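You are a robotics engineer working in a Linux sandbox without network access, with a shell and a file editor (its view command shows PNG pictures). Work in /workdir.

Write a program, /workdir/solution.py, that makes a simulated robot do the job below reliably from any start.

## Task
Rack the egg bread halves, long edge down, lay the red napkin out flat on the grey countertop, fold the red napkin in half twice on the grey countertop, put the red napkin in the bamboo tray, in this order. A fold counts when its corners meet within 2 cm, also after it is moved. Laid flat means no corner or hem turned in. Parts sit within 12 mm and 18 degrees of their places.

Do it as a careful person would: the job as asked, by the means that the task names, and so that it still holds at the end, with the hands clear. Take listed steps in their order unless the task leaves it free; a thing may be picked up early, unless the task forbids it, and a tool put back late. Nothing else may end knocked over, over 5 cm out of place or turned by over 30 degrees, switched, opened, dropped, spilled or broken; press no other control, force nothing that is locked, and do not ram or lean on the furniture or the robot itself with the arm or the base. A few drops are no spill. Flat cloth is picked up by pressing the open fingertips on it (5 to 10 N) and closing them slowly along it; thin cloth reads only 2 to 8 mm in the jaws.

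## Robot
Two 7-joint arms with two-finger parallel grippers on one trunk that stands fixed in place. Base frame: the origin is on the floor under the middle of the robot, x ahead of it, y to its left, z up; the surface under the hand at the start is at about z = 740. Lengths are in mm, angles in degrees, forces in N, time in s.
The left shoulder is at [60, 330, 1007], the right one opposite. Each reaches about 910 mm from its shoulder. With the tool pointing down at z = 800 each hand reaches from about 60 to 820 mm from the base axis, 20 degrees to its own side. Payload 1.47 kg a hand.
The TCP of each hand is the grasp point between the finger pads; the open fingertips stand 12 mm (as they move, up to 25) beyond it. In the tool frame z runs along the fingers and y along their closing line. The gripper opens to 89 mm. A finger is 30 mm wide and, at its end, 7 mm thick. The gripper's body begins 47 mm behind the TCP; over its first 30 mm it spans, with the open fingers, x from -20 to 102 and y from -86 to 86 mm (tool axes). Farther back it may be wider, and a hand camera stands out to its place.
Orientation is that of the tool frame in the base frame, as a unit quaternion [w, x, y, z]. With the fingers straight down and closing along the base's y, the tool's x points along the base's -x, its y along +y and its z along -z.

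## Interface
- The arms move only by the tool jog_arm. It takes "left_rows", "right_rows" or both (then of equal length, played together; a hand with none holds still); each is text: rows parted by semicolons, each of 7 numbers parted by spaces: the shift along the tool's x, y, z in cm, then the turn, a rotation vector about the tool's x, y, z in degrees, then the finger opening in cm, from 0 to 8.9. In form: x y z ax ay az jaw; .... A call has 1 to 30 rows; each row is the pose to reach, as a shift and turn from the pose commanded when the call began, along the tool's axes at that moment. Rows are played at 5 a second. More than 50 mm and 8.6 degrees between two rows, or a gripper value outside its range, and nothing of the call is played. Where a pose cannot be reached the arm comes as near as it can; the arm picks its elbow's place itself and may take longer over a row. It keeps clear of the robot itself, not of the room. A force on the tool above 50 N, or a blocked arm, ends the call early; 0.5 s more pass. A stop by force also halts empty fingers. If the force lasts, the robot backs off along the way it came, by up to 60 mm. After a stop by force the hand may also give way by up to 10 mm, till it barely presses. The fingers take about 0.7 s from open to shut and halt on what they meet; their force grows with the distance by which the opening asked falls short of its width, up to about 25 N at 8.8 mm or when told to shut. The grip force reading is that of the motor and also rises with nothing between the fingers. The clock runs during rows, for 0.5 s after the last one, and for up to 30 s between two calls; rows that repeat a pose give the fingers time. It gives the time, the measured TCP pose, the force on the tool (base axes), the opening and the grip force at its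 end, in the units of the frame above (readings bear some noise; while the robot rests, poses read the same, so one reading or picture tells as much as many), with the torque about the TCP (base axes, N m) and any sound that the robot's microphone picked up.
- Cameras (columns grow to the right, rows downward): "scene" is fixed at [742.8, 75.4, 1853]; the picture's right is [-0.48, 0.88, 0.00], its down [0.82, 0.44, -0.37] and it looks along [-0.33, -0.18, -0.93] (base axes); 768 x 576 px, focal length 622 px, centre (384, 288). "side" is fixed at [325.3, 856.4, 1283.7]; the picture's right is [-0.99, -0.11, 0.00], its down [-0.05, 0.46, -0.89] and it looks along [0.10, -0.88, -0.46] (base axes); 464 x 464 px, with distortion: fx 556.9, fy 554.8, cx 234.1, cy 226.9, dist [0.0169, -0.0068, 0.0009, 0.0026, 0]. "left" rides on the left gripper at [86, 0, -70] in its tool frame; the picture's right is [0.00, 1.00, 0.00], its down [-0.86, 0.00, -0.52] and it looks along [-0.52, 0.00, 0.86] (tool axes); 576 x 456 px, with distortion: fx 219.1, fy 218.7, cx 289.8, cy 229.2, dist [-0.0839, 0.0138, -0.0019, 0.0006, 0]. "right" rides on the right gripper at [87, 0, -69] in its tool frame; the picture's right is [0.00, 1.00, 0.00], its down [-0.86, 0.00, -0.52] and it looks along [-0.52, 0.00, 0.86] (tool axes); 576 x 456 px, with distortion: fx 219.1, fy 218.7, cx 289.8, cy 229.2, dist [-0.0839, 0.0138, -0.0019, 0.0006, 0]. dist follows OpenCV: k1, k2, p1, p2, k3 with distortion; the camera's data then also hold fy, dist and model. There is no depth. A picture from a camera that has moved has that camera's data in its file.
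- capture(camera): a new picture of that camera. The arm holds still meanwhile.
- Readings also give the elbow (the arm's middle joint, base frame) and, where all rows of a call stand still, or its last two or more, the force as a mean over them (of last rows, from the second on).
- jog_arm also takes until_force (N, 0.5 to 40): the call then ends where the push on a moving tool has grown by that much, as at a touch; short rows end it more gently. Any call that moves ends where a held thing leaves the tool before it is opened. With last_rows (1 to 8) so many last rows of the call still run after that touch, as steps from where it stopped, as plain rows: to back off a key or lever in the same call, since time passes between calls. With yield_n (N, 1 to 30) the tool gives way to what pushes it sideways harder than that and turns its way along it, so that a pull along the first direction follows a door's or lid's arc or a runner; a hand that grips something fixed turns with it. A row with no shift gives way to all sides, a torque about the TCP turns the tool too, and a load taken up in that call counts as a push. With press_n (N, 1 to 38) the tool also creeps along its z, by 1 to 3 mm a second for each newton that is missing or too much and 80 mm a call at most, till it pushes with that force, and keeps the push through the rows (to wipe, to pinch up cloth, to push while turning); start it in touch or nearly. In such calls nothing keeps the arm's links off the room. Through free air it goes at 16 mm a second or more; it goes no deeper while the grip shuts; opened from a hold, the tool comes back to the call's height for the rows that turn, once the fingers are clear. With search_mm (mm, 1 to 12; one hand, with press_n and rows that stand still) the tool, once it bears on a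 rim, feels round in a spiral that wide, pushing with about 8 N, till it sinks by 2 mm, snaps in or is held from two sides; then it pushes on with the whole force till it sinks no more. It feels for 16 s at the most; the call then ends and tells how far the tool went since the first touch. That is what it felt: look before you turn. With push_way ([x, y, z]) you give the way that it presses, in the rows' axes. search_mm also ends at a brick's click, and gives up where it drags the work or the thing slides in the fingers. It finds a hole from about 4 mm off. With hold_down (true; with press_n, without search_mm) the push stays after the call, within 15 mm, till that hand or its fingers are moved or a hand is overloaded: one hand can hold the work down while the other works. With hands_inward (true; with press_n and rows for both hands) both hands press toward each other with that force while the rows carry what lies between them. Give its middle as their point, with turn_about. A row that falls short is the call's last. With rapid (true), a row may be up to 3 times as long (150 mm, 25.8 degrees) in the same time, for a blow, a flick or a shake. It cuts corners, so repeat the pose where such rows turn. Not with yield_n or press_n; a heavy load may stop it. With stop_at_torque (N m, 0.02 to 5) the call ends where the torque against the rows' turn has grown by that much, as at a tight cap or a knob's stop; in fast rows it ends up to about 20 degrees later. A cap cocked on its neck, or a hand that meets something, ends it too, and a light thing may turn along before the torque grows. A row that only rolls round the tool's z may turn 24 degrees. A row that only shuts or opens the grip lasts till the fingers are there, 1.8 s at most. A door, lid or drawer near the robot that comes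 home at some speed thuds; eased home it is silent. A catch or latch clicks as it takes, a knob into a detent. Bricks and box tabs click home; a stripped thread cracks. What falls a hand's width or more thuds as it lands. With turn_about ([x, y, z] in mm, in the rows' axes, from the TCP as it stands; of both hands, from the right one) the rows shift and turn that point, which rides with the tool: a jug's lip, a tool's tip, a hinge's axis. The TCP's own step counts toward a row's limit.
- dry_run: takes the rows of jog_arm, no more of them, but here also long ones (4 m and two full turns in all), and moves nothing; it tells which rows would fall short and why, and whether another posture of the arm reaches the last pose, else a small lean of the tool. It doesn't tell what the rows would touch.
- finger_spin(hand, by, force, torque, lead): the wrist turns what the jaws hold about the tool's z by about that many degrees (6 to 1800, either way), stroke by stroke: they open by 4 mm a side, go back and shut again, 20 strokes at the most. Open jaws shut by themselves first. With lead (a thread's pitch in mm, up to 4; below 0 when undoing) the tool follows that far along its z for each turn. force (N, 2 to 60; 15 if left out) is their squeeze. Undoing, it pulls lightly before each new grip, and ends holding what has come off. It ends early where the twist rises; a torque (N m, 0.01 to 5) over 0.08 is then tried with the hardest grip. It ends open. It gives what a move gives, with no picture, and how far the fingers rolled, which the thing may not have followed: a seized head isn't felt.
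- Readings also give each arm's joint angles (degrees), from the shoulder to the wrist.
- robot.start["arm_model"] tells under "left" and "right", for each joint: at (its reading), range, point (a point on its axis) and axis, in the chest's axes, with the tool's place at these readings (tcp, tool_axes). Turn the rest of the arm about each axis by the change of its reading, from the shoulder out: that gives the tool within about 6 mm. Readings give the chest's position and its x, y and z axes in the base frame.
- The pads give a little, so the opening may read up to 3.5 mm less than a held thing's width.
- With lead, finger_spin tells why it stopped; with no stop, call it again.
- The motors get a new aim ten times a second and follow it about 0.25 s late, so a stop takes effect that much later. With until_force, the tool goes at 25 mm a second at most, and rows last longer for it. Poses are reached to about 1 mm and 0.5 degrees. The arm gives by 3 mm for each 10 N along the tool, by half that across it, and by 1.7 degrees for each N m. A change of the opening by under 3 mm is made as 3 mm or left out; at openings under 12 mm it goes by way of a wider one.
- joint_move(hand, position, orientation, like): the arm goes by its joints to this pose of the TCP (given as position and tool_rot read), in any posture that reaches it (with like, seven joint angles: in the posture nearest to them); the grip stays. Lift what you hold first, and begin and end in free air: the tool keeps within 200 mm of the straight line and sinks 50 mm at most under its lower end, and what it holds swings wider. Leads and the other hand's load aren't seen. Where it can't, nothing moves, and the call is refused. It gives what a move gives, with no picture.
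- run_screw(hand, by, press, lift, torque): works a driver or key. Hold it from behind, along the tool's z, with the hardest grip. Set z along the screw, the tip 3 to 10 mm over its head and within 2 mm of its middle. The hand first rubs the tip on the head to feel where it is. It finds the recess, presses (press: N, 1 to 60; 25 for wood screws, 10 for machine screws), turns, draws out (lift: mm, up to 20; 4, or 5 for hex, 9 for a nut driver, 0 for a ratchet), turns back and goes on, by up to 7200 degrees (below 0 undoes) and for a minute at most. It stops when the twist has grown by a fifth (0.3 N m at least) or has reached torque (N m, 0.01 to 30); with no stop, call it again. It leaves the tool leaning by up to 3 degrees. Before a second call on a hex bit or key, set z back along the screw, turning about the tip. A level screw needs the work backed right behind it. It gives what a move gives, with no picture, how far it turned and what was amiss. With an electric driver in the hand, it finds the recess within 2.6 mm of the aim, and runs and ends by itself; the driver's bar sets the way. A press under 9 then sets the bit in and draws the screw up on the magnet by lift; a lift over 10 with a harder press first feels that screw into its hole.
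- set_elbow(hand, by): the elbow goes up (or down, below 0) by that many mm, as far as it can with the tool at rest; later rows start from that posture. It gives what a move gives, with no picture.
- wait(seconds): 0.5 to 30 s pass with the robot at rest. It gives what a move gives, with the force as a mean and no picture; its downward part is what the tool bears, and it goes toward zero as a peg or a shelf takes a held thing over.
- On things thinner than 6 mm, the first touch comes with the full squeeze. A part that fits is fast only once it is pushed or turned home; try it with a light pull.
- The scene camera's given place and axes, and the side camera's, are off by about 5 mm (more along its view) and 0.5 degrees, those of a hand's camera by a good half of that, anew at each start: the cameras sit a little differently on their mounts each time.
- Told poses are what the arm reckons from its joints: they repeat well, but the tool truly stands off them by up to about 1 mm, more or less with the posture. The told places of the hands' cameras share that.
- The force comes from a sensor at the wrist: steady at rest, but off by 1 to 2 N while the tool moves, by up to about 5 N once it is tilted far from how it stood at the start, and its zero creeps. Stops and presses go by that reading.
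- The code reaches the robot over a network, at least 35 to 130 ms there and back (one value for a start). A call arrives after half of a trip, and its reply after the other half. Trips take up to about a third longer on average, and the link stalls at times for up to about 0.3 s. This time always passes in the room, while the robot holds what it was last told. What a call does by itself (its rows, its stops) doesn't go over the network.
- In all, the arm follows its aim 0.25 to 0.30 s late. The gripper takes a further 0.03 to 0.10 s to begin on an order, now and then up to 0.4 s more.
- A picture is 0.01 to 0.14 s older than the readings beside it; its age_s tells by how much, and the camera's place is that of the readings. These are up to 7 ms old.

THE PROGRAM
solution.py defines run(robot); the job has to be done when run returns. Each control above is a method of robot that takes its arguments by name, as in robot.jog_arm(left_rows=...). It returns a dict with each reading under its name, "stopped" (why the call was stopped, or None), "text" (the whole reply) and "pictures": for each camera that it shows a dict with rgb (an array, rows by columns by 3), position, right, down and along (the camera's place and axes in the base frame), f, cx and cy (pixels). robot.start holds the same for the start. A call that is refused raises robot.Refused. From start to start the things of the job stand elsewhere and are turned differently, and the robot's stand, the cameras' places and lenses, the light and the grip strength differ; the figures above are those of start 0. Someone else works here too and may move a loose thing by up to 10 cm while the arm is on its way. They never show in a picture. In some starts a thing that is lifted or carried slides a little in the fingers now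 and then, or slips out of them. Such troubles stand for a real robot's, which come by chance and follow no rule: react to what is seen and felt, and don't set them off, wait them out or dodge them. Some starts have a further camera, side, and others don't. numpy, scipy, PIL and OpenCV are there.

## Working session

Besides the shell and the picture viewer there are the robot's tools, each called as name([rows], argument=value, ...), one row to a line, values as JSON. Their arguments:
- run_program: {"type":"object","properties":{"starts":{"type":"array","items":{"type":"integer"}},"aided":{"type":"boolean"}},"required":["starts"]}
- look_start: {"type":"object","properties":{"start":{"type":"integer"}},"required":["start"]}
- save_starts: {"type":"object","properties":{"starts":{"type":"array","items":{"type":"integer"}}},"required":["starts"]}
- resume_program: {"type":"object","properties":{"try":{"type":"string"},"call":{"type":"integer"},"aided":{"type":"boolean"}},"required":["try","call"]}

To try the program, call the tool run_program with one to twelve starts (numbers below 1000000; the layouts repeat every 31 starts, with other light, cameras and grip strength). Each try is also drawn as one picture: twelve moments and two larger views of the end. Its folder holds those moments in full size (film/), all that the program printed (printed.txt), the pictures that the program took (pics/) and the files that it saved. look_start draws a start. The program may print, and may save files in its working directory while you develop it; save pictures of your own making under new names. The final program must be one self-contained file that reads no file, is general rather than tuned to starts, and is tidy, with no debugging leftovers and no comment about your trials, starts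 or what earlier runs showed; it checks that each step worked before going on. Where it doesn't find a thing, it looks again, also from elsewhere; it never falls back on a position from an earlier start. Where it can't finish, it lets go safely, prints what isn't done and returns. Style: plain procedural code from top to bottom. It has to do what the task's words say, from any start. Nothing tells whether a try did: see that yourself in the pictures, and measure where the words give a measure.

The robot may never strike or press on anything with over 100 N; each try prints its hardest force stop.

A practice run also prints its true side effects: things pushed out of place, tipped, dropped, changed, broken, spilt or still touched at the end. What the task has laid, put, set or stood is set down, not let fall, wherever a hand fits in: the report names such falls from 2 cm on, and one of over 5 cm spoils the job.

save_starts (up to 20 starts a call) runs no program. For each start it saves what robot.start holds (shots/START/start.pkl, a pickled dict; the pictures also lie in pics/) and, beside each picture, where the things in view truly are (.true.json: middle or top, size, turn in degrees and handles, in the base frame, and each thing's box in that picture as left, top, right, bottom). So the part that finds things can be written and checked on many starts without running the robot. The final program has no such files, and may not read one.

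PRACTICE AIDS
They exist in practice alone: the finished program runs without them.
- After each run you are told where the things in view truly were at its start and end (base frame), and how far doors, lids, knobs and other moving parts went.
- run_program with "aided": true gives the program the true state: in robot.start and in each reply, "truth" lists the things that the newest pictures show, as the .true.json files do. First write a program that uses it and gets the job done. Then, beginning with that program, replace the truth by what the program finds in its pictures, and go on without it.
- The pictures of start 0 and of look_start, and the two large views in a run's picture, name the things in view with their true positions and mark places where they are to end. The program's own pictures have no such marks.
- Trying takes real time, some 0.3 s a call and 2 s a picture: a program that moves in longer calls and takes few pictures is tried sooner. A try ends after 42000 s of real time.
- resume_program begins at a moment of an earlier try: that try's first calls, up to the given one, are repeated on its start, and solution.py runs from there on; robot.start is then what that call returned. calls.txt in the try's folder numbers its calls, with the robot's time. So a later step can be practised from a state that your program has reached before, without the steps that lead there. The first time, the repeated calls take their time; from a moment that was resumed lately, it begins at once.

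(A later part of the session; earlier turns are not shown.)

```bash
cd /workdir; cat src/c_bread.py src/e_eyes.py
```

```text
# ---------------------------------------------------------------- the bread
#
# A half that lies flat can only be taken across its width, and has to be held by its faces to go into a slot.
# So the right hand passes it to the left, which rolls it upright and gives it back.
# A half's axes are its length, width and thickness.

PASS_TILT = 25
TO_LEFT = np.array([0, *unit(PASS_TILT)])
PASS_UP = np.array([0, *unit(PASS_TILT + 90)])
SOFT = 4


def spanned(lengthwise, widthwise):
    return np.stack([lengthwise, widthwise, np.cross(lengthwise, widthwise)], 1)


def passing_place():
    return np.array([430, max(room['wall'] + 440, -380), 880])


def held_as(middle, axes):
    """A thing's place and axes as the right tool sees them."""
    back = axes_of('right').T
    return back @ (middle - position('right')), back @ axes


def bringing(held, middle, axes):
    """The waypoint at which the right hand has what it holds at this place."""
    tool = axes @ held[1].T
    return pose(middle - tool @ held[0], tool)


def holds(hand, size):
    return abs(opening(hand) - size) < 4.5 and now[hand + '_grasp_force'] > 2.5


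def grip(robot, hand, size):
    """Closes softly on bread of this size."""
    dwell(robot, [hand], 2, size - SOFT)
    return holds(hand, size)


def off_the_wall(point, yaw):
    """Of the two yaws with this closing line, one that suits the wrist and keeps the camera off the wall."""
    yaw = easy_yaw('right', point, yaw)
    return yaw + 180 if point[1] + 104 * unit(yaw)[1] - 22 * abs(unit(yaw)[0]) < room['wall'] + 15 else yaw


def draw_nearer(robot, middle):
    """Rests the fingertips on a half that is too far off to grip and slides it in."""
    way = outward('right', middle)
    out = spot(unit(way), 0)
    tip = spot(middle, TABLE + BREAD[2])
    axes = frame(way, reach_lean('right', tip, 10))
    start = tip + 15 * axes[:, 0] - tip_length(24) * axes[:, 2]
    pull = length(middle - shoulder('right')[:2]) - 690
    move(robot, {'right': [pose(start - 30 * out + 60 * UP, axes, 24), pose(start + 15 * UP)]})
    move(robot, {'right': pose(start - 8 * UP)}, step=2, until_force=1.5)
    down = (axes_of('right').T @ -UP).tolist()
    move(robot, {'right': pose(position('right') - pull * out)}, step=10, press_n=3, push_way=down)
    move(robot, {'right': at(z=start[2] + 60)}, step=20)
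    return middle - pull * unit(way)


def lay_flat(robot, middle, yaw):
    """Pushes a half that stands on edge or lies on something sideways, so that it comes to lie on the countertop."""
    way = unit(yaw + 90) if unit(yaw + 90)[1] < 0 else unit(yaw - 90)
    way = -way if middle[1] + 110 * way[1] < room['tray'][0][1] + 120 else way
    start = middle - 45 * way
    lean = reach_lean('right', spot(start, 800))
    repose(robot, 'right', at(start, 900, off_the_wall(start, yaw), lean))
    move(robot, {'right': at(z=840, jaw=10)})
    move(robot, {'right': at(z=TABLE + 48)}, step=5, until_force=3)
    move(robot, {'right': [at(start + 85 * way), at(z=880)]}, step=12)


def pick_bread(robot, middle, yaw):
    """Takes the half near this place across its width and lifts it; returns how it is held, or None."""
    for _ in range(5):
        yaw = off_the_wall(middle, yaw)
        leans = leans_to_reach('right', spot(middle, TABLE + 8), yaw, 48, 6)
        axes = frame(yaw, sum(leans) if leans else reach_lean('right', spot(middle, TABLE + 40)))
        tip = spot(middle - 6 * unit(yaw), TABLE + 2.5 + 15 * abs(axes[2, 0]) + 28 * abs(axes[2, 1]))
        down = tip - tip_length(BREAD[1]) * axes[:, 2]
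        above = down - 75 * axes[:, 2]
        if length(position('right') - above) > 90:
            repose(robot, 'right', pose(spot(above - 20 * axes[:, 2], 890), axes))
        move(robot, {'right': pose(above, axes, 64)}, hold=1)
        found = loose(flat_breads(look(robot, 'right'), middle, 190))
        if not found:
            return None
        seen, heads = min(found, key=lambda bread: length(bread[0] - middle))
        shift, turn = seen - middle, wrap(heads - yaw, 180)
        middle, yaw = seen, yaw + turn
        room['breads'] = [bread for bread in room['breads'] if length(bread[0] - middle) > 30]
        if length(shift) > 20 or abs(turn) > 12:
            continue
        if not leans:
            middle = draw_nearer(robot, middle)
            continue
        axes = level(turn) @ axes
        down = tip + spot(shift, 0) - tip_length(BREAD[1]) * axes[:, 2]
        move(robot, {'right': pose(down - 22 * axes[:, 2], axes)}, step=30)
        move(robot, {'right': pose(down)}, step=4, until_force=5)
        short = position('right')[2] - down[2]
        if short < 9 and grip(robot, 'right', BREAD[1]):
            held = held_as(spot(middle, TABLE + short + BREAD[2] / 2), level(yaw))
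            move(robot, {'right': pose(spot(down - 30 * axes[:, 2], 885))}, step=30)
            if holds('right', BREAD[1]):
                return held
        say('  pick', round(short), opening('right')) #DEV
        dwell(robot, ['right'], 2, 64)
        move(robot, {'right': pose(above)})
        if short >= 9:
            lay_flat(robot, middle, yaw)
    return None


def left_beside(gap, yaw=KEEP, jaw=KEEP):
    """The left hand's waypoint on the line along which it takes a half by its end."""
    point = passing_place() + TO_LEFT * (BREAD[0] / 2 - 22 + tip_length(BREAD[2]) + gap)
    return at(point, point[2], yaw, (0, 90 - PASS_TILT), jaw)


def pass_to_left(robot, held, axes, size):
    """The right hand, which grips this size, gives its half to the left."""
    roll = 0 if size == BREAD[1] else 90
    move(robot, {'left': left_beside(110, roll, 38)})
    if not (repose(robot, 'right', bringing(held, passing_place(), axes)) and holds('right', size)):
        return False
    move(robot, {'left': [left_beside(35), left_beside(15), left_beside(0)]})
    if not grip(robot, 'left', BREAD[2]):
        dwell(robot, ['left'], 2, 38)
        move(robot, {'left': left_beside(110)})
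        return False
    dwell(robot, ['right'], 2, size + 15)
    move(robot, {'right': pose(position('right') - 55 * axes_of('right')[:, 2])}, step=30)
    return holds('left', BREAD[2])


def take_upright(robot, tilt):
    """The right hand takes the half from the left by its faces, leaning back from its camera by tilt."""
    side = -1 if tilt < 0 else 1
    axes = frame(90 * side, (0, -PASS_TILT - abs(tilt)))
    for depth in np.array([13, 19]) - 5 * math.sin(math.radians(abs(tilt))):
        point = passing_place() + PASS_UP * (BREAD[1] / 2 - depth) - tip_length(BREAD[2]) * axes[:, 2]
        move(robot, {'left': left_beside(0, 90), 'right': pose(point - 45 * axes[:, 2], axes, 38)})
        if not holds('left', BREAD[2]):
            return None
        if move(robot, {'right': pose(point)}, step=20) and grip(robot, 'right', BREAD[2]):
            held = held_as(passing_place(), spanned(side * TO_LEFT, PASS_UP))
            dwell(robot, ['left'], 2, 38)
            move(robot, {'left': left_beside(60)})
            return held if holds('right', BREAD[2]) else None
        dwell(robot, ['right'], 2, 38)
    move(robot, {'right': pose(point - 60 * axes[:, 2])})
    return None


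def put_back(robot):
    """Sets any half that a hand still holds down on the countertop, and leaves both hands open and clear."""
    for hand in ('right', 'left'):
        if now[hand + '_grasp_force'] > 2.5 and opening(hand) > 12:
            if hand == 'left':
                stand_aside(robot, 'right')
            place = passing_place()[:2] + (0, -110 if hand == 'right' else -40)
            move(robot, {hand: at(place, 860, 0 if hand == 'left' else KEEP, (0, 45 if hand == 'left' else 0))})
            move(robot, {hand: at(z=TABLE + 20)}, step=5, until_force=4)
            dwell(robot, [hand], 3, opening(hand) + 20)
            move(robot, {hand: pose(position(hand) - 90 * axes_of(hand)[:, 2])}, step=25)
    move(robot, {'right': at(z=max(position('right')[2], 890))})


def seat_of(slot):
    """Where the middle of a half that stands in this slot is."""
    middle, yaw = room['rack']
    return spot(middle + unit(yaw + 90) * SLOTS[slot], TABLE + PLATE[2] + BREAD[1] / 2 + 1)


def track_rack(picture):
    """Renews the rack's place from a near picture; returns how far that shifted it, or None if it is not seen."""
    middle, yaw = room['rack']
    found = rack_in(picture, room['rack'])
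    if not found:
        return None
    room['rack'] = found[0], yaw + wrap(found[1] - yaw, 180)
    return length(found[0] - middle) + abs(room['rack'][1] - yaw)


def inspect_rack(robot):
    """Looks at the rack from near by, till it is where it was thought to be."""
    for _ in range(4):
        middle, yaw = room['rack']
        way = outward('right', middle)
        point = spot(middle - 15 * unit(way), 900)
        repose(robot, 'right', at(point, point[2], way, reach_lean('right', point)))
        dwell(robot, ['right'], 1, 88)
        if track_rack(look(robot, 'right')) is None:
            found = search(robot, rack_in)
            if not found:
                break
            room['rack'] = found[0], yaw + wrap(found[1] - yaw, 180)
        elif length(room['rack'][0] - middle) < 30:
            return
    raise Trouble('the rack was not found')


def way_into(slot):
    """The tool's yaw for this slot, its lean back from the camera, and its lean across the slot."""
    seat = seat_of(slot)
    yaw = off_the_wall(seat, room['rack'][1])
    leans = leans_to_reach('right', seat + 40 * UP, yaw, 48, 16)
    if not leans:
        raise Trouble('the rack is out of reach')
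    return yaw, -leans[0] @ unit(yaw), leans[1]


def let_stand(robot, slot, axes):
    """Lets go of a half in its slot, looks at it, and shifts it along the slot if it is off."""
    for _ in range(3):
        down = position('right')
        dwell(robot, ['right'], 2, BREAD[2] + 7)
        move(robot, {'right': pose(down + 50 * axes[:, 1] - 25 * axes_of('right')[:, 2])}, step=20, hold=1)
        picture = look(robot, 'right')
        track_rack(picture)
        off = slot_offset(picture, seat_of(slot)) * spot(unit(room['rack'][1]), 0)
        (say if length(off) > 7 else log)('  seen', round(off[:2] @ unit(room['rack'][1])), 'true', *true_slot(slot)) #DEV
        if length(off) < 8:
            return
        move(robot, {'right': pose(down + 20 * axes[:, 1])}, step=25)
        move(robot, {'right': pose(down - 2 * UP)}, step=3, until_force=3)
        if grip(robot, 'right', BREAD[2]):
            move(robot, {'right': [pose(down + 6 * UP), pose(down + 6 * UP - off)]}, step=6)
            move(robot, {'right': pose(down - off - 2 * UP)}, step=2.5, until_force=3)
    dwell(robot, ['right'], 2, BREAD[2] + 7)
    move(robot, {'right': pose(position('right') + 70 * axes[:, 1])}, step=20)


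def stand_in(robot, held, tilt, slot):
    """Lowers the held half into a slot and lets go; False if it is still held or was lost."""
    sideways = [0, 3, -3]
    for _ in range(6):
        yaw, needed, across = way_into(slot)
        if abs(needed) > 8 and abs(needed) - tilt * np.sign(needed) > 8:
            return False
        axes = Rotation.from_rotvec([-across[1], across[0], 0], degrees=True).as_matrix() @ spanned(spot(unit(yaw), 0), UP)
        over = seat_of(slot) + 60 * axes[:, 1] - 12 * np.sign(tilt) * axes[:, 0]
        if length(position('right') - over) > 110:
            repose(robot, 'right', bringing(held, over + 30 * UP - tilt * axes[:, 0], axes))
        move(robot, {'right': bringing(held, over, axes)}, step=30, hold=1)
        shift = track_rack(look(robot, 'right')) if holds('right', BREAD[2]) else None
        if shift is None:
            return False
        if shift > 12:
            continue
        axes = level(wrap(room['rack'][1] - yaw, 180)) @ axes
        seat = seat_of(slot) - 8 * spot(axes[:, 1], 0) + 1.5 * UP + sideways.pop(0) * axes[:, 2]
        move(robot, {'right': bringing(held, seat + 52 * axes[:, 1], axes)}, step=25)
        move(robot, {'right': [bringing(held, seat + height * axes[:, 1], axes) for height in (*range(48, 15, -4), *np.arange(15, -1, -2.5))]},
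             until_force=3)
        short = (position('right') + axes_of('right') @ held[0] - seat)[2]
        if short > 5: say('  in', slot, 'short', round(short), 'tilt', round(tilt), round(length(across))) #DEV
        if short < 17:
            let_stand(robot, slot, axes)
            return True
        if not sideways:
            break
    move(robot, {'right': bringing(held, over, axes)}, step=25)
    return False


def rack_one(robot, held, free):
    """Turns the half in the right hand upright and stands it in one of the free slots."""
    axes, size = spanned(TO_LEFT, np.cross(PASS_UP, TO_LEFT)), BREAD[1]
    for attempt in range(3):
        if not pass_to_left(robot, held, axes, size):
            break
        if attempt:
            move(robot, {'right': at(z=position('right')[2] + 30)})
            inspect_rack(robot)
            free.append(free.pop(0))
            repose(robot, 'right', at(passing_place()[:2] - (0, 70), 980, 90, (0, -PASS_TILT)))
        tilt = way_into(free[0])[1]
        held = take_upright(robot, tilt)
        if held and stand_in(robot, held, tilt, free[0]):
            return free.pop(0)
        if not (held and holds('right', BREAD[2])):
            break
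        axes, size = spanned((-1 if tilt < 0 else 1) * TO_LEFT, PASS_UP), BREAD[2]
    say('  lost', attempt, opening('right'), opening('left'), str(now['stopped'])[:40]) #DEV
    put_back(robot)


def rack_breads(robot):
    """Stands every bread half in the rack; returns how many slots stay free."""
    waiting = left_beside(190, 0, 38)
    repose(robot, 'left', waiting)
    inspect_rack(robot)
    free, failures = list(range(len(SLOTS))), 0
    for _ in range(4 * len(SLOTS)):
        if not free:
            break
        room['breads'] = room['breads'] or (failures < 2 and search(robot, breads_in)) or []
        if not room['breads']:
            strays = search(robot, strays_in)
            if not strays:
                break
            lay_flat(robot, *strays[0])
            room['breads'], failures = strays[:1], 0
        room['breads'].sort(key=lambda bread: length(bread[0] - shoulder('right')[:2]))
        if length(position('left') - waiting[:3]) > 200:
            repose(robot, 'left', waiting)
        move(robot, {'left': waiting})
        held = pick_bread(robot, *room['breads'].pop(0))
        failures = 0 if held else failures + 1
        if held:
            rack_one(robot, held, free)
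        else: say('  no pick') #DEV
    return len(free)


# ---------------------------------------------------------------- seeing the napkin
#
# The napkin is checked, with a pale stripe along two of its hems and red squares along the other two.
# A place on it is measured from the corner between the pale hems. A mark is such a place with the way in from it.

PERIOD, STRIPE = 33.0, 10.0
CORNERS = [(a, b) for a in (0, SIDE) for b in (0, SIDE)]
HEMS = [((SIDE + PERIOD + STRIPE) / 2, b) for b in (0, SIDE)]
Mark = collections.namedtuple('Mark', 'score xy yaw place')


def pattern(place, along, inward):
    """The tone of napkin and countertop at offsets from a place on the napkin's rim."""
    a, b = (start + (-offset if start == SIDE else offset) for start, offset in zip(place, (along, inward)))
    pale = sum(ramp(np.abs(wrap(c - STRIPE / 2, PERIOD)), STRIPE / 2 + 2.6, STRIPE / 2 - 2.6) for c in (a, b))
    depth = np.minimum(np.minimum(a, SIDE - a), np.minimum(b, SIDE - b))
    return (np.log1p(np.interp(pale, [0, 1, 2], [8.8, 2.6, 1.1]) * ramp(depth, -2.6, 2.6)) / math.log(11)).astype(np.float32)


def marks(picture, centre, half, places, yaws=range(0, 360, 6), pitch=2.0, size=42, least=0.6, margin=10):
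    """Where these corners, or places on a hem, lie with a margin of bare countertop round them; the best first."""
    across = np.arange(-margin, size, pitch)
    along, inward = np.meshgrid(across if places[0] in CORNERS else np.arange(0, size + 8, pitch) - size / 2 - 2, across)
    grid, found = plane((0, 0), half + size + 8, 0, pitch), []
    tones = {place: pattern(place, along, inward) for place in places}
    for yaw in yaws:
        points = spot(centre, TABLE + 2) + grid @ level(yaw).T
        image = sample(picture, 'tone', points)
        power, hidden = (cv2.boxFilter(layer, -1, along.shape[::-1], anchor=(0, 0), normalize=False)[:1 - along.shape[0], :1 - along.shape[1]]
                         for layer in (image * image, 1 - sample(picture, 'seen', points)))
        for place, tone in tones.items():
            energy = (tone * tone).sum()
            shared = cv2.matchTemplate(image, tone, cv2.TM_CCORR)
            gain = np.clip(shared / energy, 0.8, 1.1)
            misfit = np.sqrt(np.maximum(power - 2 * gain * shared + gain * gain * energy, 0) / energy) / gain
            score = 1 - misfit - 5 * hidden / tone.size
            for row, column in np.argwhere((score > least) & (score == cv2.dilate(score, disc(3)))):
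                xy = points[row, column, :2] - along[0, 0] * unit(yaw) + margin * unit(yaw + 90)
                if np.abs(xy - centre).max() < half:
                    found.append(Mark(float(score[row, column]), xy, yaw, place))
    return apart(found)


def apart(found):
    """The marks that have no better one close by, the best first."""
    kept = []
    for mark in sorted(found, key=lambda mark: -mark.score):
        if all(length(mark.xy - other.xy) > 18 for other in kept):
            kept.append(mark)
    return kept


def napkin_in(picture):
    points = plane((560, room['lane'] + 350), 560, TABLE + 10, 4)
    parts = blobs(closed(sample(picture, 'red', points) * sample(picture, 'seen', points) > 0.5, 4), 150)
    return [(points[parts[0]].min(0) + points[parts[0]].max(0))[:2] / 2] if parts else None


def cloth_in(pictures, centre):
    """A grid round the centre and the part of it that the napkin covers, each half as its own hand sees it."""
    points = plane(centre, 280, TABLE + 2, 2)
    left, right = (sample(pictures[hand], 'tone', points) * sample(pictures[hand], 'seen', points) for hand in HANDS)
    tone = np.where(points[..., 1] > centre[1], left, right)
    red = sum(sample(pictures[hand], 'red', points) for hand in HANDS) > 0.5
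    parts = [part for part in blobs(opened(closed(tone > 0.4, 4), 2), 600) if red[part].mean() > 0.15]
    return points, ndimage.binary_fill_holes(parts[0]) if parts else None


def view_napkin(robot):
    """Looks at the napkin from both sides; returns the two pictures and the points that it covers."""
    for _ in range(5):
        centre = room['napkin']
        for hand in sorted(HANDS, key=lambda hand: (position(hand)[1] - centre[1]) * SIDES[hand]):
            point = spot(centre + (0, 85 * SIDES[hand]), 935)
            move(robot, {hand: at(z=max(position(hand)[2], 850), jaw=88)})
            repose(robot, hand, at(point, point[2], 90 * SIDES[hand], reach_lean(hand, point)))
        pictures = {hand: look(robot, hand) for hand in HANDS}
        points, cloth = cloth_in(pictures, centre)
        if cloth is None:
            found = search(robot, napkin_in)
            if not found:
                break
            room['napkin'] = found[0]
            continue
        room['napkin'] = (points[cloth].min(0) + points[cloth].max(0))[:2] / 2
        if length(room['napkin'] - centre) < 45:
            return pictures, points[cloth][:, :2]
    raise Trouble('the napkin was not found')


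def marks_on(pictures, cloth, places, least):
    """The marks round the napkin, each from the hand on its side."""
    centre, half = room['napkin'], np.ptp(cloth, axis=0).max() / 2 + 15
    return apart(mark for hand in HANDS for mark in marks(pictures[hand], centre, half, places, least=least)
                 if (mark.xy[1] - centre[1]) * SIDES[hand] > -35 and np.abs(cloth - mark.xy).max(1).min() < 12)
```

```bash
cd /workdir; cat src/f_cloth.py src/h_job.py src/dev_log.py
```

```text
# ---------------------------------------------------------------- handling cloth

Grip = collections.namedtuple('Grip', 'xy yaw width')


def squeeze(robot, hands):
    """Shuts again the jaws that have halted with too little force."""
    weak = [hand for hand in hands if now[hand + '_grasp_force'] < 12]
    if weak:
        play(robot, {hand: [[0, 0, 0, 0, 0, 0, jaw] for jaw in (3.3, 0, 0)] for hand in weak})


def lean_for(hand, grip):
    """The lean with which a hand gets both fingertips down for this grip; None if it cannot."""
    leans = leans_to_reach(hand, spot(grip.xy, TABLE), grip.yaw, 8, 2)
    fits = leans and length(grip.xy - shoulder(hand)[:2]) > 240
    return sum(leans) if fits and abs(wrap(grip.yaw - outward(hand, grip.xy))) < 170 else None


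def over(hand, grip, height):
    """The waypoint with the open fingertips this far above the countertop."""
    lean = lean_for(hand, grip)
    axes = frame(grip.yaw, (0, 0) if lean is None else lean)
    tip = spot(grip.xy, TABLE + height + 13 * abs(axes[2, 0]))
    return pose(tip - tip_length(grip.width) * axes[:, 2], axes, grip.width)


def close_along(robot, widths, sideways=None, press=7):
    """Closes the fingers slowly along what they press on; with a side (1 or -1 along y), that finger stays in place."""
    count = int(max(widths.values()) / 5)
    play(robot, {hand: [[0, (sideways[hand] if sideways else 0) * (width - max(jaw, 3)) / 2, tip_length(width) - tip_length(jaw), 0, 0, k % 2, jaw]
                        for k, jaw in enumerate(np.linspace(width, 0, count + 1)[1:])] for hand, width in widths.items()}, press_n=press)
    play(robot, {hand: [[0, 0, -rise, 0, 0, 0, 0] for rise in (1.5, 3, 4, 4, 4)] for hand in widths})
    squeeze(robot, widths)


def gather(robot, grips, sideways=None, floor=0):
    """Presses the open fingertips on the cloth and pinches it up."""
    move(robot, {hand: over(hand, grip, floor + 30) for hand, grip in grips.items()})
    move(robot, {hand: over(hand, grip, floor + 4) for hand, grip in grips.items()}, step=15)
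    dwell(robot, grips, 3, press_n=7)
    close_along(robot, {hand: grip.width for hand, grip in grips.items()}, sideways)


def has_cloth(hand, least=0.7):
    return jaws[hand] == 0 and opening(hand) > least


def pinch(robot, grips, floor=0):
    """Pinches up the cloth, again with a hand that has too little of it; True if all hands have some."""
    poor = grips
    for _ in range(3):
        gather(robot, poor, SIDES, floor)
        poor = {hand: grip for hand, grip in grips.items() if not has_cloth(hand, 1.3)}
        if not poor:
            break
        say('  again', [opening(hand) for hand in poor]) #DEV
    return all(has_cloth(hand) for hand in grips)


def together(robot, steps, **options):
    """Moves the hands through steps, each of which holds a waypoint for every one of them."""
    return move(robot, {hand: [step[hand] for step in steps] for hand in steps[0]}, **options)


def smooth_off(robot, outwards):
    """Opens the hands while they press lightly, which draws out the pleats that they made."""
    dwell(robot, outwards, 2, press_n=4)
    play(robot, {hand: [[0, np.sign(axes_of(hand)[:2, 1] @ way) * jaw / 2, tip_length(0) - tip_length(jaw), 0, 0, 0, jaw]
                        for jaw in np.linspace(0, 44, 10)[1:]] for hand, way in outwards.items()}, press_n=4)
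    move(robot, {hand: [at(z=position(hand)[2] + 15), at(z=850)] for hand in outwards}, step=25)


def let_go(robot):
    """Lowers what cloth the hands hold, opens them and takes them up."""
    holding = [hand for hand in HANDS if has_cloth(hand)]
    if holding:
        move(robot, {hand: reaching(hand, position(hand)[:2], 800) for hand in holding}, step=25)
        move(robot, {hand: at(z=775) for hand in holding}, step=5, until_force=4)
    dwell(robot, HANDS, 2, 40)
    move(robot, {hand: at(z=max(position(hand)[2], 860)) for hand in HANDS})


def tauten(robot, most):
    """Draws the hands apart till the cloth between them is straight; returns their distance."""
    span = (position('left') - position('right'))[:2]
    way = span / length(span)
    if length(span) < most:
        move(robot, {'left': at(position('right')[:2] + way * most)}, step=3.5, until_force=2.5)
    dwell(robot, HANDS, 2)
    pull = (force('right') - force('left'))[:2] @ way / 2
    return length((position('left') - position('right'))[:2]) - max(pull - 1, 0)


# ---------------------------------------------------------------- laying the napkin flat

Hold = collections.namedtuple('Hold', 'score xy tangent colour end')


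def holds_on(pictures, cloth, corners):
    """Places to take the napkin by. A tangent has the cloth on its left; end is -1 or 1 where a hem starts or ends."""
    holds = [Hold(mark.score, mark.xy, mark.yaw, mark.place[1], -1) for mark in corners]
    holds += [Hold(mark.score, mark.xy, mark.yaw - 90, mark.place[0], 1) for mark in corners]
    holds += [Hold(mark.score, mark.xy, mark.yaw, mark.place[1], 0) for mark in marks_on(pictures, cloth, HEMS, 0.79)]
    for way in range(0, 360, 15):
        reach = cloth @ unit(way)
        rim = cloth[reach > reach.max() - 5]
        middle = rim[np.linalg.norm(rim - rim.mean(0), axis=1).argmin()]
        if (np.linalg.norm(cloth - middle + 14 * unit(way), axis=1) < 20).sum() > 240:
            holds.append(Hold(0.7, middle, way + 90, None, 0))
    return holds


def grip_at(hold, turn=0):
    return Grip(hold.xy - hold.end * 32 * unit(hold.tangent) + 13 * unit(hold.tangent + 90), hold.tangent - 90 + turn, 40)


def on_one_hem(first, last):
    chord = last.xy - first.xy
    bends = wrap(heading(chord) - first.tangent), wrap(last.tangent - heading(chord))
    return (first.end <= 0 <= last.end and {first.colour, last.colour} - {None} != {0, SIDE} and -35 < min(bends) and max(bends) < 80
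            and length(chord) < (SIDE + 15) * unit(0.35 * sum(bends))[0])


def keep_apart(grips):
    """Whether the hands with their cameras pass each other, on the way to these grips and while they turn the hem round."""
    ways = [waypoints(hand, [over(hand, grips[hand], 110)]) for hand in HANDS]
    span = grips['left'].xy - grips['right'].xy
    for share in np.linspace(0, 1, 9):
        coming = [(point[:2], point[3]) for point in (start + share * (end - start) for start, end in ways)]
        half = length(span) / 2 * unit(90 + wrap(heading(span) - 90) * share)
        lifting = [(SIDES[hand] * half, wrap(grips[hand].yaw) * share) for hand in HANDS]
        for hands in (coming, lifting):
            left, right = ([(xy, 56), (xy + 80 * unit(yaw), 28)] for xy, yaw in hands)
            if any(length(a - b) < r + s for a, r in left for b, s in right):
                return False
    return True


def best_pair(holds):
    """Grips for both hands on one hem, as far apart as can be, and the way (1 or -1 along x) to lay it down."""
    choices = []
    for first, last in filter(lambda pair: on_one_hem(*pair), itertools.permutations(holds, 2)):
        for way, (right, left) in ((1, (first, last)), (-1, (last, first))):
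            grips = {'left': grip_at(left, 90 - 90 * way), 'right': grip_at(right, 90 - 90 * way)}
            span = grips['left'].xy - grips['right'].xy
            twist = abs(wrap(heading(span) - 90))
            if length(span) > 125 and twist < 110:
                sure = sum(900 * (min(hold.score, 0.87) - 0.87) + abs(hold.end) * np.interp(hold.score, [0.74, 0.8], [40, 150]) for hold in (first, last))
                choices.append((min(length(span), 220) + sure - twist / 2 + 10 * way, grips, way, last.end - first.end))
    for _, grips, way, corners in sorted(choices, key=lambda choice: -choice[0])[:60]:
        if all(lean_for(hand, grips[hand]) is not None for hand in HANDS) and keep_apart(grips):
            return grips, way, corners
    return None


def lay_out(robot, grips, way, corners):
    """Lifts the napkin by one hem, draws that straight and lays the napkin down behind it.

    Laid away from the robot, its tail is first drawn up over the countertop's edge, which wipes out turned-in corners.
    """
    move(robot, {hand: over(hand, grip, 110) for hand, grip in grips.items()})
    if not pinch(robot, grips):
        return let_go(robot)
    top, touch = (1110, 1028) if corners == 2 else (1150, 1055)
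    end = room['work'] + (150 * way, 0)
    middle, span = (position('left') + position('right'))[:2] / 2, (position('left') - position('right'))[:2]
    high = end - (280 * way, 0)

    def both(centre, z, gap, lean, turned=0.0):
        across = unit(90 + wrap(heading(span) - 90) * turned)
        return {hand: reaching(hand, centre + SIDES[hand] * gap / 2 * across, z, wrap(grips[hand].yaw) * turned, (lean * way, 0))
                for hand in HANDS}

    gap = length(span)
    rise = [both(middle + (high - middle) * t * t, 770 + (top - 770) * t, gap, 25 * t, 1 - t) for t in (0.25, 0.5, 0.75, 1)]
    if not together(robot, rise, step=35):
        together(robot, rise[-1:], step=35)
    squeeze(robot, [hand for hand in HANDS if has_cloth(hand)])
    if all(has_cloth(hand) for hand in HANDS):
        gap = tauten(robot, SIDE - 30)
    log('  gap', round(length(span)), round(gap), opening('left'), opening('right')) #DEV
    if way > 0:
        start = end[0] - max(room['front'] - 90, 160)
        legs = [(start, top, 25), (start, touch - 60, 25), (start - 140, touch - 70, 25)]
    else:
        legs = [(440, top, 25), (440, touch + 22, 25), (250, touch - 35, 25)]
    path = [both(end - (back * way, 0), z, gap, lean) for back, z, lean in legs + [(110, 865, 12), (25, 790, 0)]]
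    path += [both(end - (back * way, 0), z, gap - loose, 0) for back, z, loose in ((12, 782, 6), (0, 768, 30), (0, 767, 0))]
    together(robot, path[:1], step=30, hold=3)
    if not together(robot, path[1:], step=30):
        together(robot, path[-4:], step=30)
    smooth_off(robot, {hand: unit(90 * SIDES[hand]) for hand in HANDS})
    room['napkin'] = room['work']


def wheel(robot):
    """Rests both hands on the spread napkin and turns it by a quarter, so that another hem comes to the far side."""
    centre = room['napkin']

    def both(turn, z):
        middle = centre + (room['work'] - centre) * (turn + 45) / 90
        return {hand: at(middle + 105 * unit(90 * SIDES[hand] + turn), z, 90 * SIDES[hand] + turn, (0, 0), 30) for hand in HANDS}

    if together(robot, [both(-45, 830), both(-45, 772)], step=30):
        dwell(robot, HANDS, 3, press_n=3)
        together(robot, [both(turn, KEEP) for turn in range(-35, 46, 10)], step=15, turn=5.5, press_n=3)
    move(robot, {hand: at(z=850) for hand in HANDS}, step=25)
    room['napkin'] = room['work']


def pull_over(robot, holds):
    """Pulls the napkin across the working place with one hand, which also draws it out."""
    toward = room['work'] - room['napkin']
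    way = unit(heading(toward) if length(toward) > 60 else -90 * np.sign(room['napkin'][1] - room['work'][1] or 1))
    choices = [(hold.score + abs(hold.end) / 10 + (hold.xy - room['napkin']) @ way / 300 - length(hold.xy - shoulder(hand)[:2]) / 5000,
                hand, grip_at(hold)._replace(yaw=easy_yaw(hand, hold.xy, hold.tangent - 90))) for hold in holds for hand in HANDS]
    choices = [choice for choice in choices if lean_for(*choice[1:]) is not None]
    if not choices:
        raise Trouble('the napkin is out of reach')
    _, hand, grip = max(choices, key=lambda choice: choice[0])
    say('  one hand', hand, grip.xy.round()) #DEV
    stand_aside(robot, 'left' if hand == 'right' else 'right')
    move(robot, {hand: over(hand, grip, 90)})
    if pinch(robot, {hand: grip}):
        end = room['work'] + 120 * way - (30, 0)
        top = 800 if length(toward) > 150 else 960
        move(robot, {hand: [reaching(hand, grip.xy + 15 * way, top), reaching(hand, end - 15 * way, 790), reaching(hand, end, 768)]}, step=25)
        smooth_off(robot, {hand: way})
        room['napkin'] = room['work'] - (30, 0)
    else:
        let_go(robot)


def square_of(corners, cloth):
    """The corners from the near right one round to the near left one if the napkin lies flat and square, else None."""
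    corners = sorted(corners[:4], key=lambda mark: heading(mark.xy - room['napkin']))
    if len(corners) < 4 or 4 * len(cloth) < 0.985 * SIDE ** 2:
        return None
    hems = zip(corners, corners[1:] + corners[:1])
    flat = all(-6 < length(end.xy - start.xy) - SIDE < 16 and start.place[1] == end.place[0] for start, end in hems)
    placed = length(room['napkin'] - room['work']) < 90 and abs(heading(corners[1].xy - corners[0].xy)) < 25
    return corners if flat and placed else None


def round_fourth(corners, cloth):
    """Of three corners, the two beside the fourth, and between them the bit of cloth that is nearest to its place."""
    first, last, opposite = max(itertools.permutations(corners), key=lambda trio: length(trio[0].xy - trio[1].xy))
    tip = cloth[np.linalg.norm(cloth - (first.xy + last.xy - opposite.xy), axis=1).argmin()]
    return [first, Mark(0.87, tip, opposite.yaw + 180, (None, None)), last]


def flatten(robot):
    """Lays the napkin out flat; returns its corners."""
    way, nearly = 0, 0
    story = [] #DEV
    for _ in range(18):
        pictures, cloth = view_napkin(robot)
        corners = marks_on(pictures, cloth, CORNERS, 0.74)
        square = square_of(corners, cloth)
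        story.append(lies_open()); log('view', story, [round(100 * m.score) for m in corners]) #DEV
        if square:
            say('flat', *story, [round(100 * m.score) for m in square], true_flat()) #DEV
            return square
        nearly += way > 0 and len(corners) == 3 and 4 * len(cloth) > 0.88 * SIDE ** 2
        if nearly == 2:
            story.append('F') #DEV
            corners, nearly = round_fourth(corners, cloth), 0
        holds = holds_on(pictures, cloth, corners)
        pair = length(room['napkin'] - room['work']) < 360 and best_pair(holds)
        if not pair:
            pull_over(robot, holds)
        elif pair[1] == way == -1 and 4 * len(cloth) > 0.7 * SIDE ** 2:
            story.append('W') #DEV
            wheel(robot)
        else:
            story.append('+-'[pair[1] < 0] + str(pair[2])) #DEV
            lay_out(robot, *pair)
            way = pair[1]
    say('NOT flat', *story) #DEV
    raise Trouble('the napkin does not come to lie flat')


# ---------------------------------------------------------------- the job

NAPKIN_STEPS = ['lay the napkin out flat', 'fold it twice', 'put it in the tray']


def move_to_tray(robot, place, last):
    """Takes up the twice folded napkin, lays it down afresh while its corners do not meet, and puts it in the tray."""
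    relaid = 0
    for _ in range(6):
        grip, cloth, off = quarter_of(robot, place)
        if off > (25, 16, NEAT)[min(relaid, 2)] and not last:
            return False
        stand_aside(robot, 'left')
        if not take_edge(robot, grip, cloth):
            let_go(robot)
        elif has_cloth('right', LAYERS) and (off <= NEAT or relaid > 1):
            put_in_tray(robot)
            return lies_in_tray(robot, place)
        else:
            lay_quarter(robot, lambda xy, z, lean: {'right': at(xy, z, 0, lean)})
            relaid += 1
    return False


def napkin_round(robot, last):
    """Goes once through the napkin's steps, for as long as they work; returns how many of them are done."""
    fetch(robot)
    corners = flatten(robot)
    crease = fold_once(robot, corners) and crease_of(robot, corners)
    if not (crease and fold_again(robot, crease)):
        return 1
    return 3 if move_to_tray(robot, corners[2].place, last) else 1


def run(robot):
    note(robot.start)
    jaws.update({hand: min(opening(hand), 88) for hand in HANDS})
    breads, done = len(SLOTS), 0
    try:
        survey(robot)
        breads = rack_breads(robot)
        say('bread', breads, now['time']) #DEV
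        room['work'] = np.array([np.clip(room['front'] + 190, 520, 565), max(75, room['rack'][0][1] + 385)])
        for rounds_left in reversed(range(ROUNDS)):
            done = napkin_round(robot, rounds_left == 0)
            if done == 3:
                break
    except (Trouble, robot.Refused) as trouble:
        print('Stopped:', trouble)
        put_back(robot)
        let_go(robot)
    for hand in HANDS:
        stand_aside(robot, hand)
    to_do = [f'rack {breads} of the bread halves'] * bool(breads) + NAPKIN_STEPS[done:]
    print('Not done: ' + '; '.join(to_do) if to_do else 'Done.')


# ---------------------------------------------------------------- DEV
import os, time, traceback, builtins, pickle
START = int(os.getcwd().split('start')[-1].split('_')[0])
LOG = open('log.txt', 'a'); T0 = time.time(); TRUTH = {}; CAP = 6000
def log(*a): builtins.print(*a, file=LOG, flush=True)
def say(*a): builtins.print(*a); log('##', *a)
class Spy:
    def __init__(s, r): s.r = r; s.Refused = r.Refused; s.start = r.start; s.n = 0; s.low = (999, ''); s.truth(r.start)
    def truth(s, r):
        T = r.get('truth') or []
        for t in T:
            o = TRUTH.get(t['name'])
            if o and t['name'] in ('toast rack', 'bamboo tray') and length(np.subtract(o['centre'], t['centre'])) > 6: say('TRUTHMOVE', t['name'], o['centre'], o['yaw'], t['centre'], t['yaw'], now['time'])
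            TRUTH[t['name']] = t
        B = [t for t in T if 'bread' in t['name']]
        if B: TRUTH['breads'] = B
        return T
    def __getattr__(s, name):
        def f(**kw):
            try: r = getattr(s.r, name)(**kw)
            except s.Refused as e: log('REFUSED', name, str(e)[:200]); raise
            s.n += 1; T = s.truth(r)
            fr = [f for f in traceback.extract_stack()[:-1] if f.name not in ('play', 'move', 'dwell', 'look', 'cap', 'repose', 'f', 'run', '<module>', '<dictcomp>', '<listcomp>', '_run_code', '_run_module_as_main')][-1]; who = fr.name
            if name == 'capture':
                with open('caps.pkl', 'ab') as fh: pickle.dump(dict(n=s.n, who=who, line=fr.lineno, camera=kw['camera'], now={k: v for k, v in now.items() if k not in ('truth', 'text')}, truth=T, greys=dict(greys), mounts=dict(mounts), room=dict(room)), fh)
            ex = {k: v for k, v in kw.items() if not k.endswith('_rows') and k not in ('position', 'orientation', 'like')}
            line = f"{s.n} {time.time()-T0:.0f}s t={r.get('time')} {who} {name[:3]} {' '.join(f'{k}={v}' for k, v in ex.items())}"
            if name != 'capture':
                for h in HANDS:
                    if (h + '_rows' in kw or kw.get('hand') == h) and h + '_position' in r:
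                        w, x, y, z = r[h + '_tool_rot']; yw, ln = yaw_and_lean(Rotation.from_quat([x, y, z, w]).as_matrix())
                        line += f" |{h[0]} {np.round(r[h+'_position']).astype(int).tolist()} y{yw:.0f} l{ln[0]:.0f},{ln[1]:.0f} F{np.round(r[h+'_force'],1).tolist()} j{r[h+'_opening']}/{r[h+'_grasp_force']} q7={r[h+'_joint angles'][6]:.0f}".replace(', ', ',')
                        if 'press_n' in kw: line += f" T{np.round(Rotation.from_quat([x, y, z, w]).as_matrix().T @ r[h+'_torque'],2).tolist()}".replace(', ', ',')
            elif any(t['name'] == 'red napkin' for t in T): line += f" nap {nap()} {TRUTH['red napkin']['lies_open']}"
            if 'right_elbow' in r and 'tray' in room and r['right_elbow'][1] - room['wall'] < 135:
                line += f" ELBOW {r['right_elbow'][1] - room['wall']:.0f}"; s.low = min(getattr(s, 'low', (999,)), (round(r['right_elbow'][1] - room['wall']), who))
            if r.get('stopped') and 'until_force' not in kw and 'left the tool' not in r['stopped']: builtins.print('STOP', s.n, who, r['stopped'][:100])
            if time.time() - T0 > CAP: raise TimeoutError('cap')
            if r.get('stopped'): line += ' STOP ' + r['stopped'][:90]
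            if 'sound' in r.get('text', '') : line += ' SOUND ' + r['text'][r['text'].index('sound'):][:60]
            log(line)
            return r
        return f
def nap(): return str(np.array(TRUTH['red napkin']['own_corners']).astype(int).tolist()).replace(', ', ',')
def ncorners(): return np.array(TRUTH['red napkin']['own_corners'], float)
def spread():
    C = ncorners(); return round(max(np.linalg.norm(a - b) for a in C for b in C))
def has_truth(): return 'red napkin' in TRUTH
def lies_open(): return TRUTH['red napkin']['lies_open'] if has_truth() else ''
def pairs(): return sorted(round(length(a - b)) for a, b in itertools.combinations(ncorners(), 2))
def true_flat(): return (pairs()[0], int(ncorners()[:, 2].max())) if has_truth() else ''
def true_half(): return pairs()[:2] if has_truth() else ''
def true_quarter(): return f'{spread()} ' + str((ncorners() - spot(ncorners().mean(0), 741)).round().astype(int).tolist()).replace(', ', ',') if has_truth() else ''
def true_in_tray(): return ((ncorners() - spot(room['tray'][0], 745)) @ level(room['tray'][1])).round().astype(int).tolist() if has_truth() else ''
def true_tray():
    if not has_truth(): return ''
    t = TRUTH['bamboo tray']; log('hang', room.get('hang'))
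    return f"{spread()} {str(true_in_tray()).replace(', ', ',')} {((np.array(TRUTH['red napkin']['centre'][:2]) - t['centre'][:2]) @ level(room['tray'][1])[:2, :2]).round()} {TRUTH['red napkin']['top_z']}"
def true_slot(slot):
    if 'breads' not in TRUTH: return ()
    r = TRUTH['toast rack']; yaw = room['rack'][1] + wrap(r['yaw'] - room['rack'][1], 180)
    seat = spot(np.array(r['centre'][:2]) + unit(yaw + 90) * SLOTS[slot], 771)
    t = min(TRUTH['breads'], key=lambda t: length(np.array(t['centre']) - seat))
    return *((np.array(t['centre']) - seat) @ level(yaw)).round().astype(int).tolist(), t['tilt']
def restore(run, n):
    fh = open(f'/workdir/runs/{run}/caps.pkl', 'rb'); best = None
    while True:
        try: r = pickle.load(fh)
        except EOFError: break
        if r['n'] <= n: best = r
    greys.update(best['greys']); mounts.update(best['mounts']); room.update(best['room'])
    now['arm_model'] = best['now']['arm_model']; now['chest position'] = best['now']['chest position']
    for t in best['truth']: TRUTH[t['name']] = t
job = main = run
def run(robot):
    robot = Spy(robot); note(robot.start)
    if 'arm_model' not in now: now['arm_model'] = {'left': {'point': [[60, 330, 0]]}, 'right': {'point': [[60, -330, 0]]}}
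    if 'left_position' not in now: note(robot.wait(seconds=0.5))
    for h in HANDS: jaws[h] = 0 if opening(h) < 9 else min(88, opening(h))
    try: main(robot); log('END', now['time'])
    except Exception as e: say('EXC', repr(e)[:100], [(f.name, f.lineno) for f in traceback.extract_tb(e.__traceback__)][-4:])
    if robot.low[0] < 999: say('elbow', robot.low)
```

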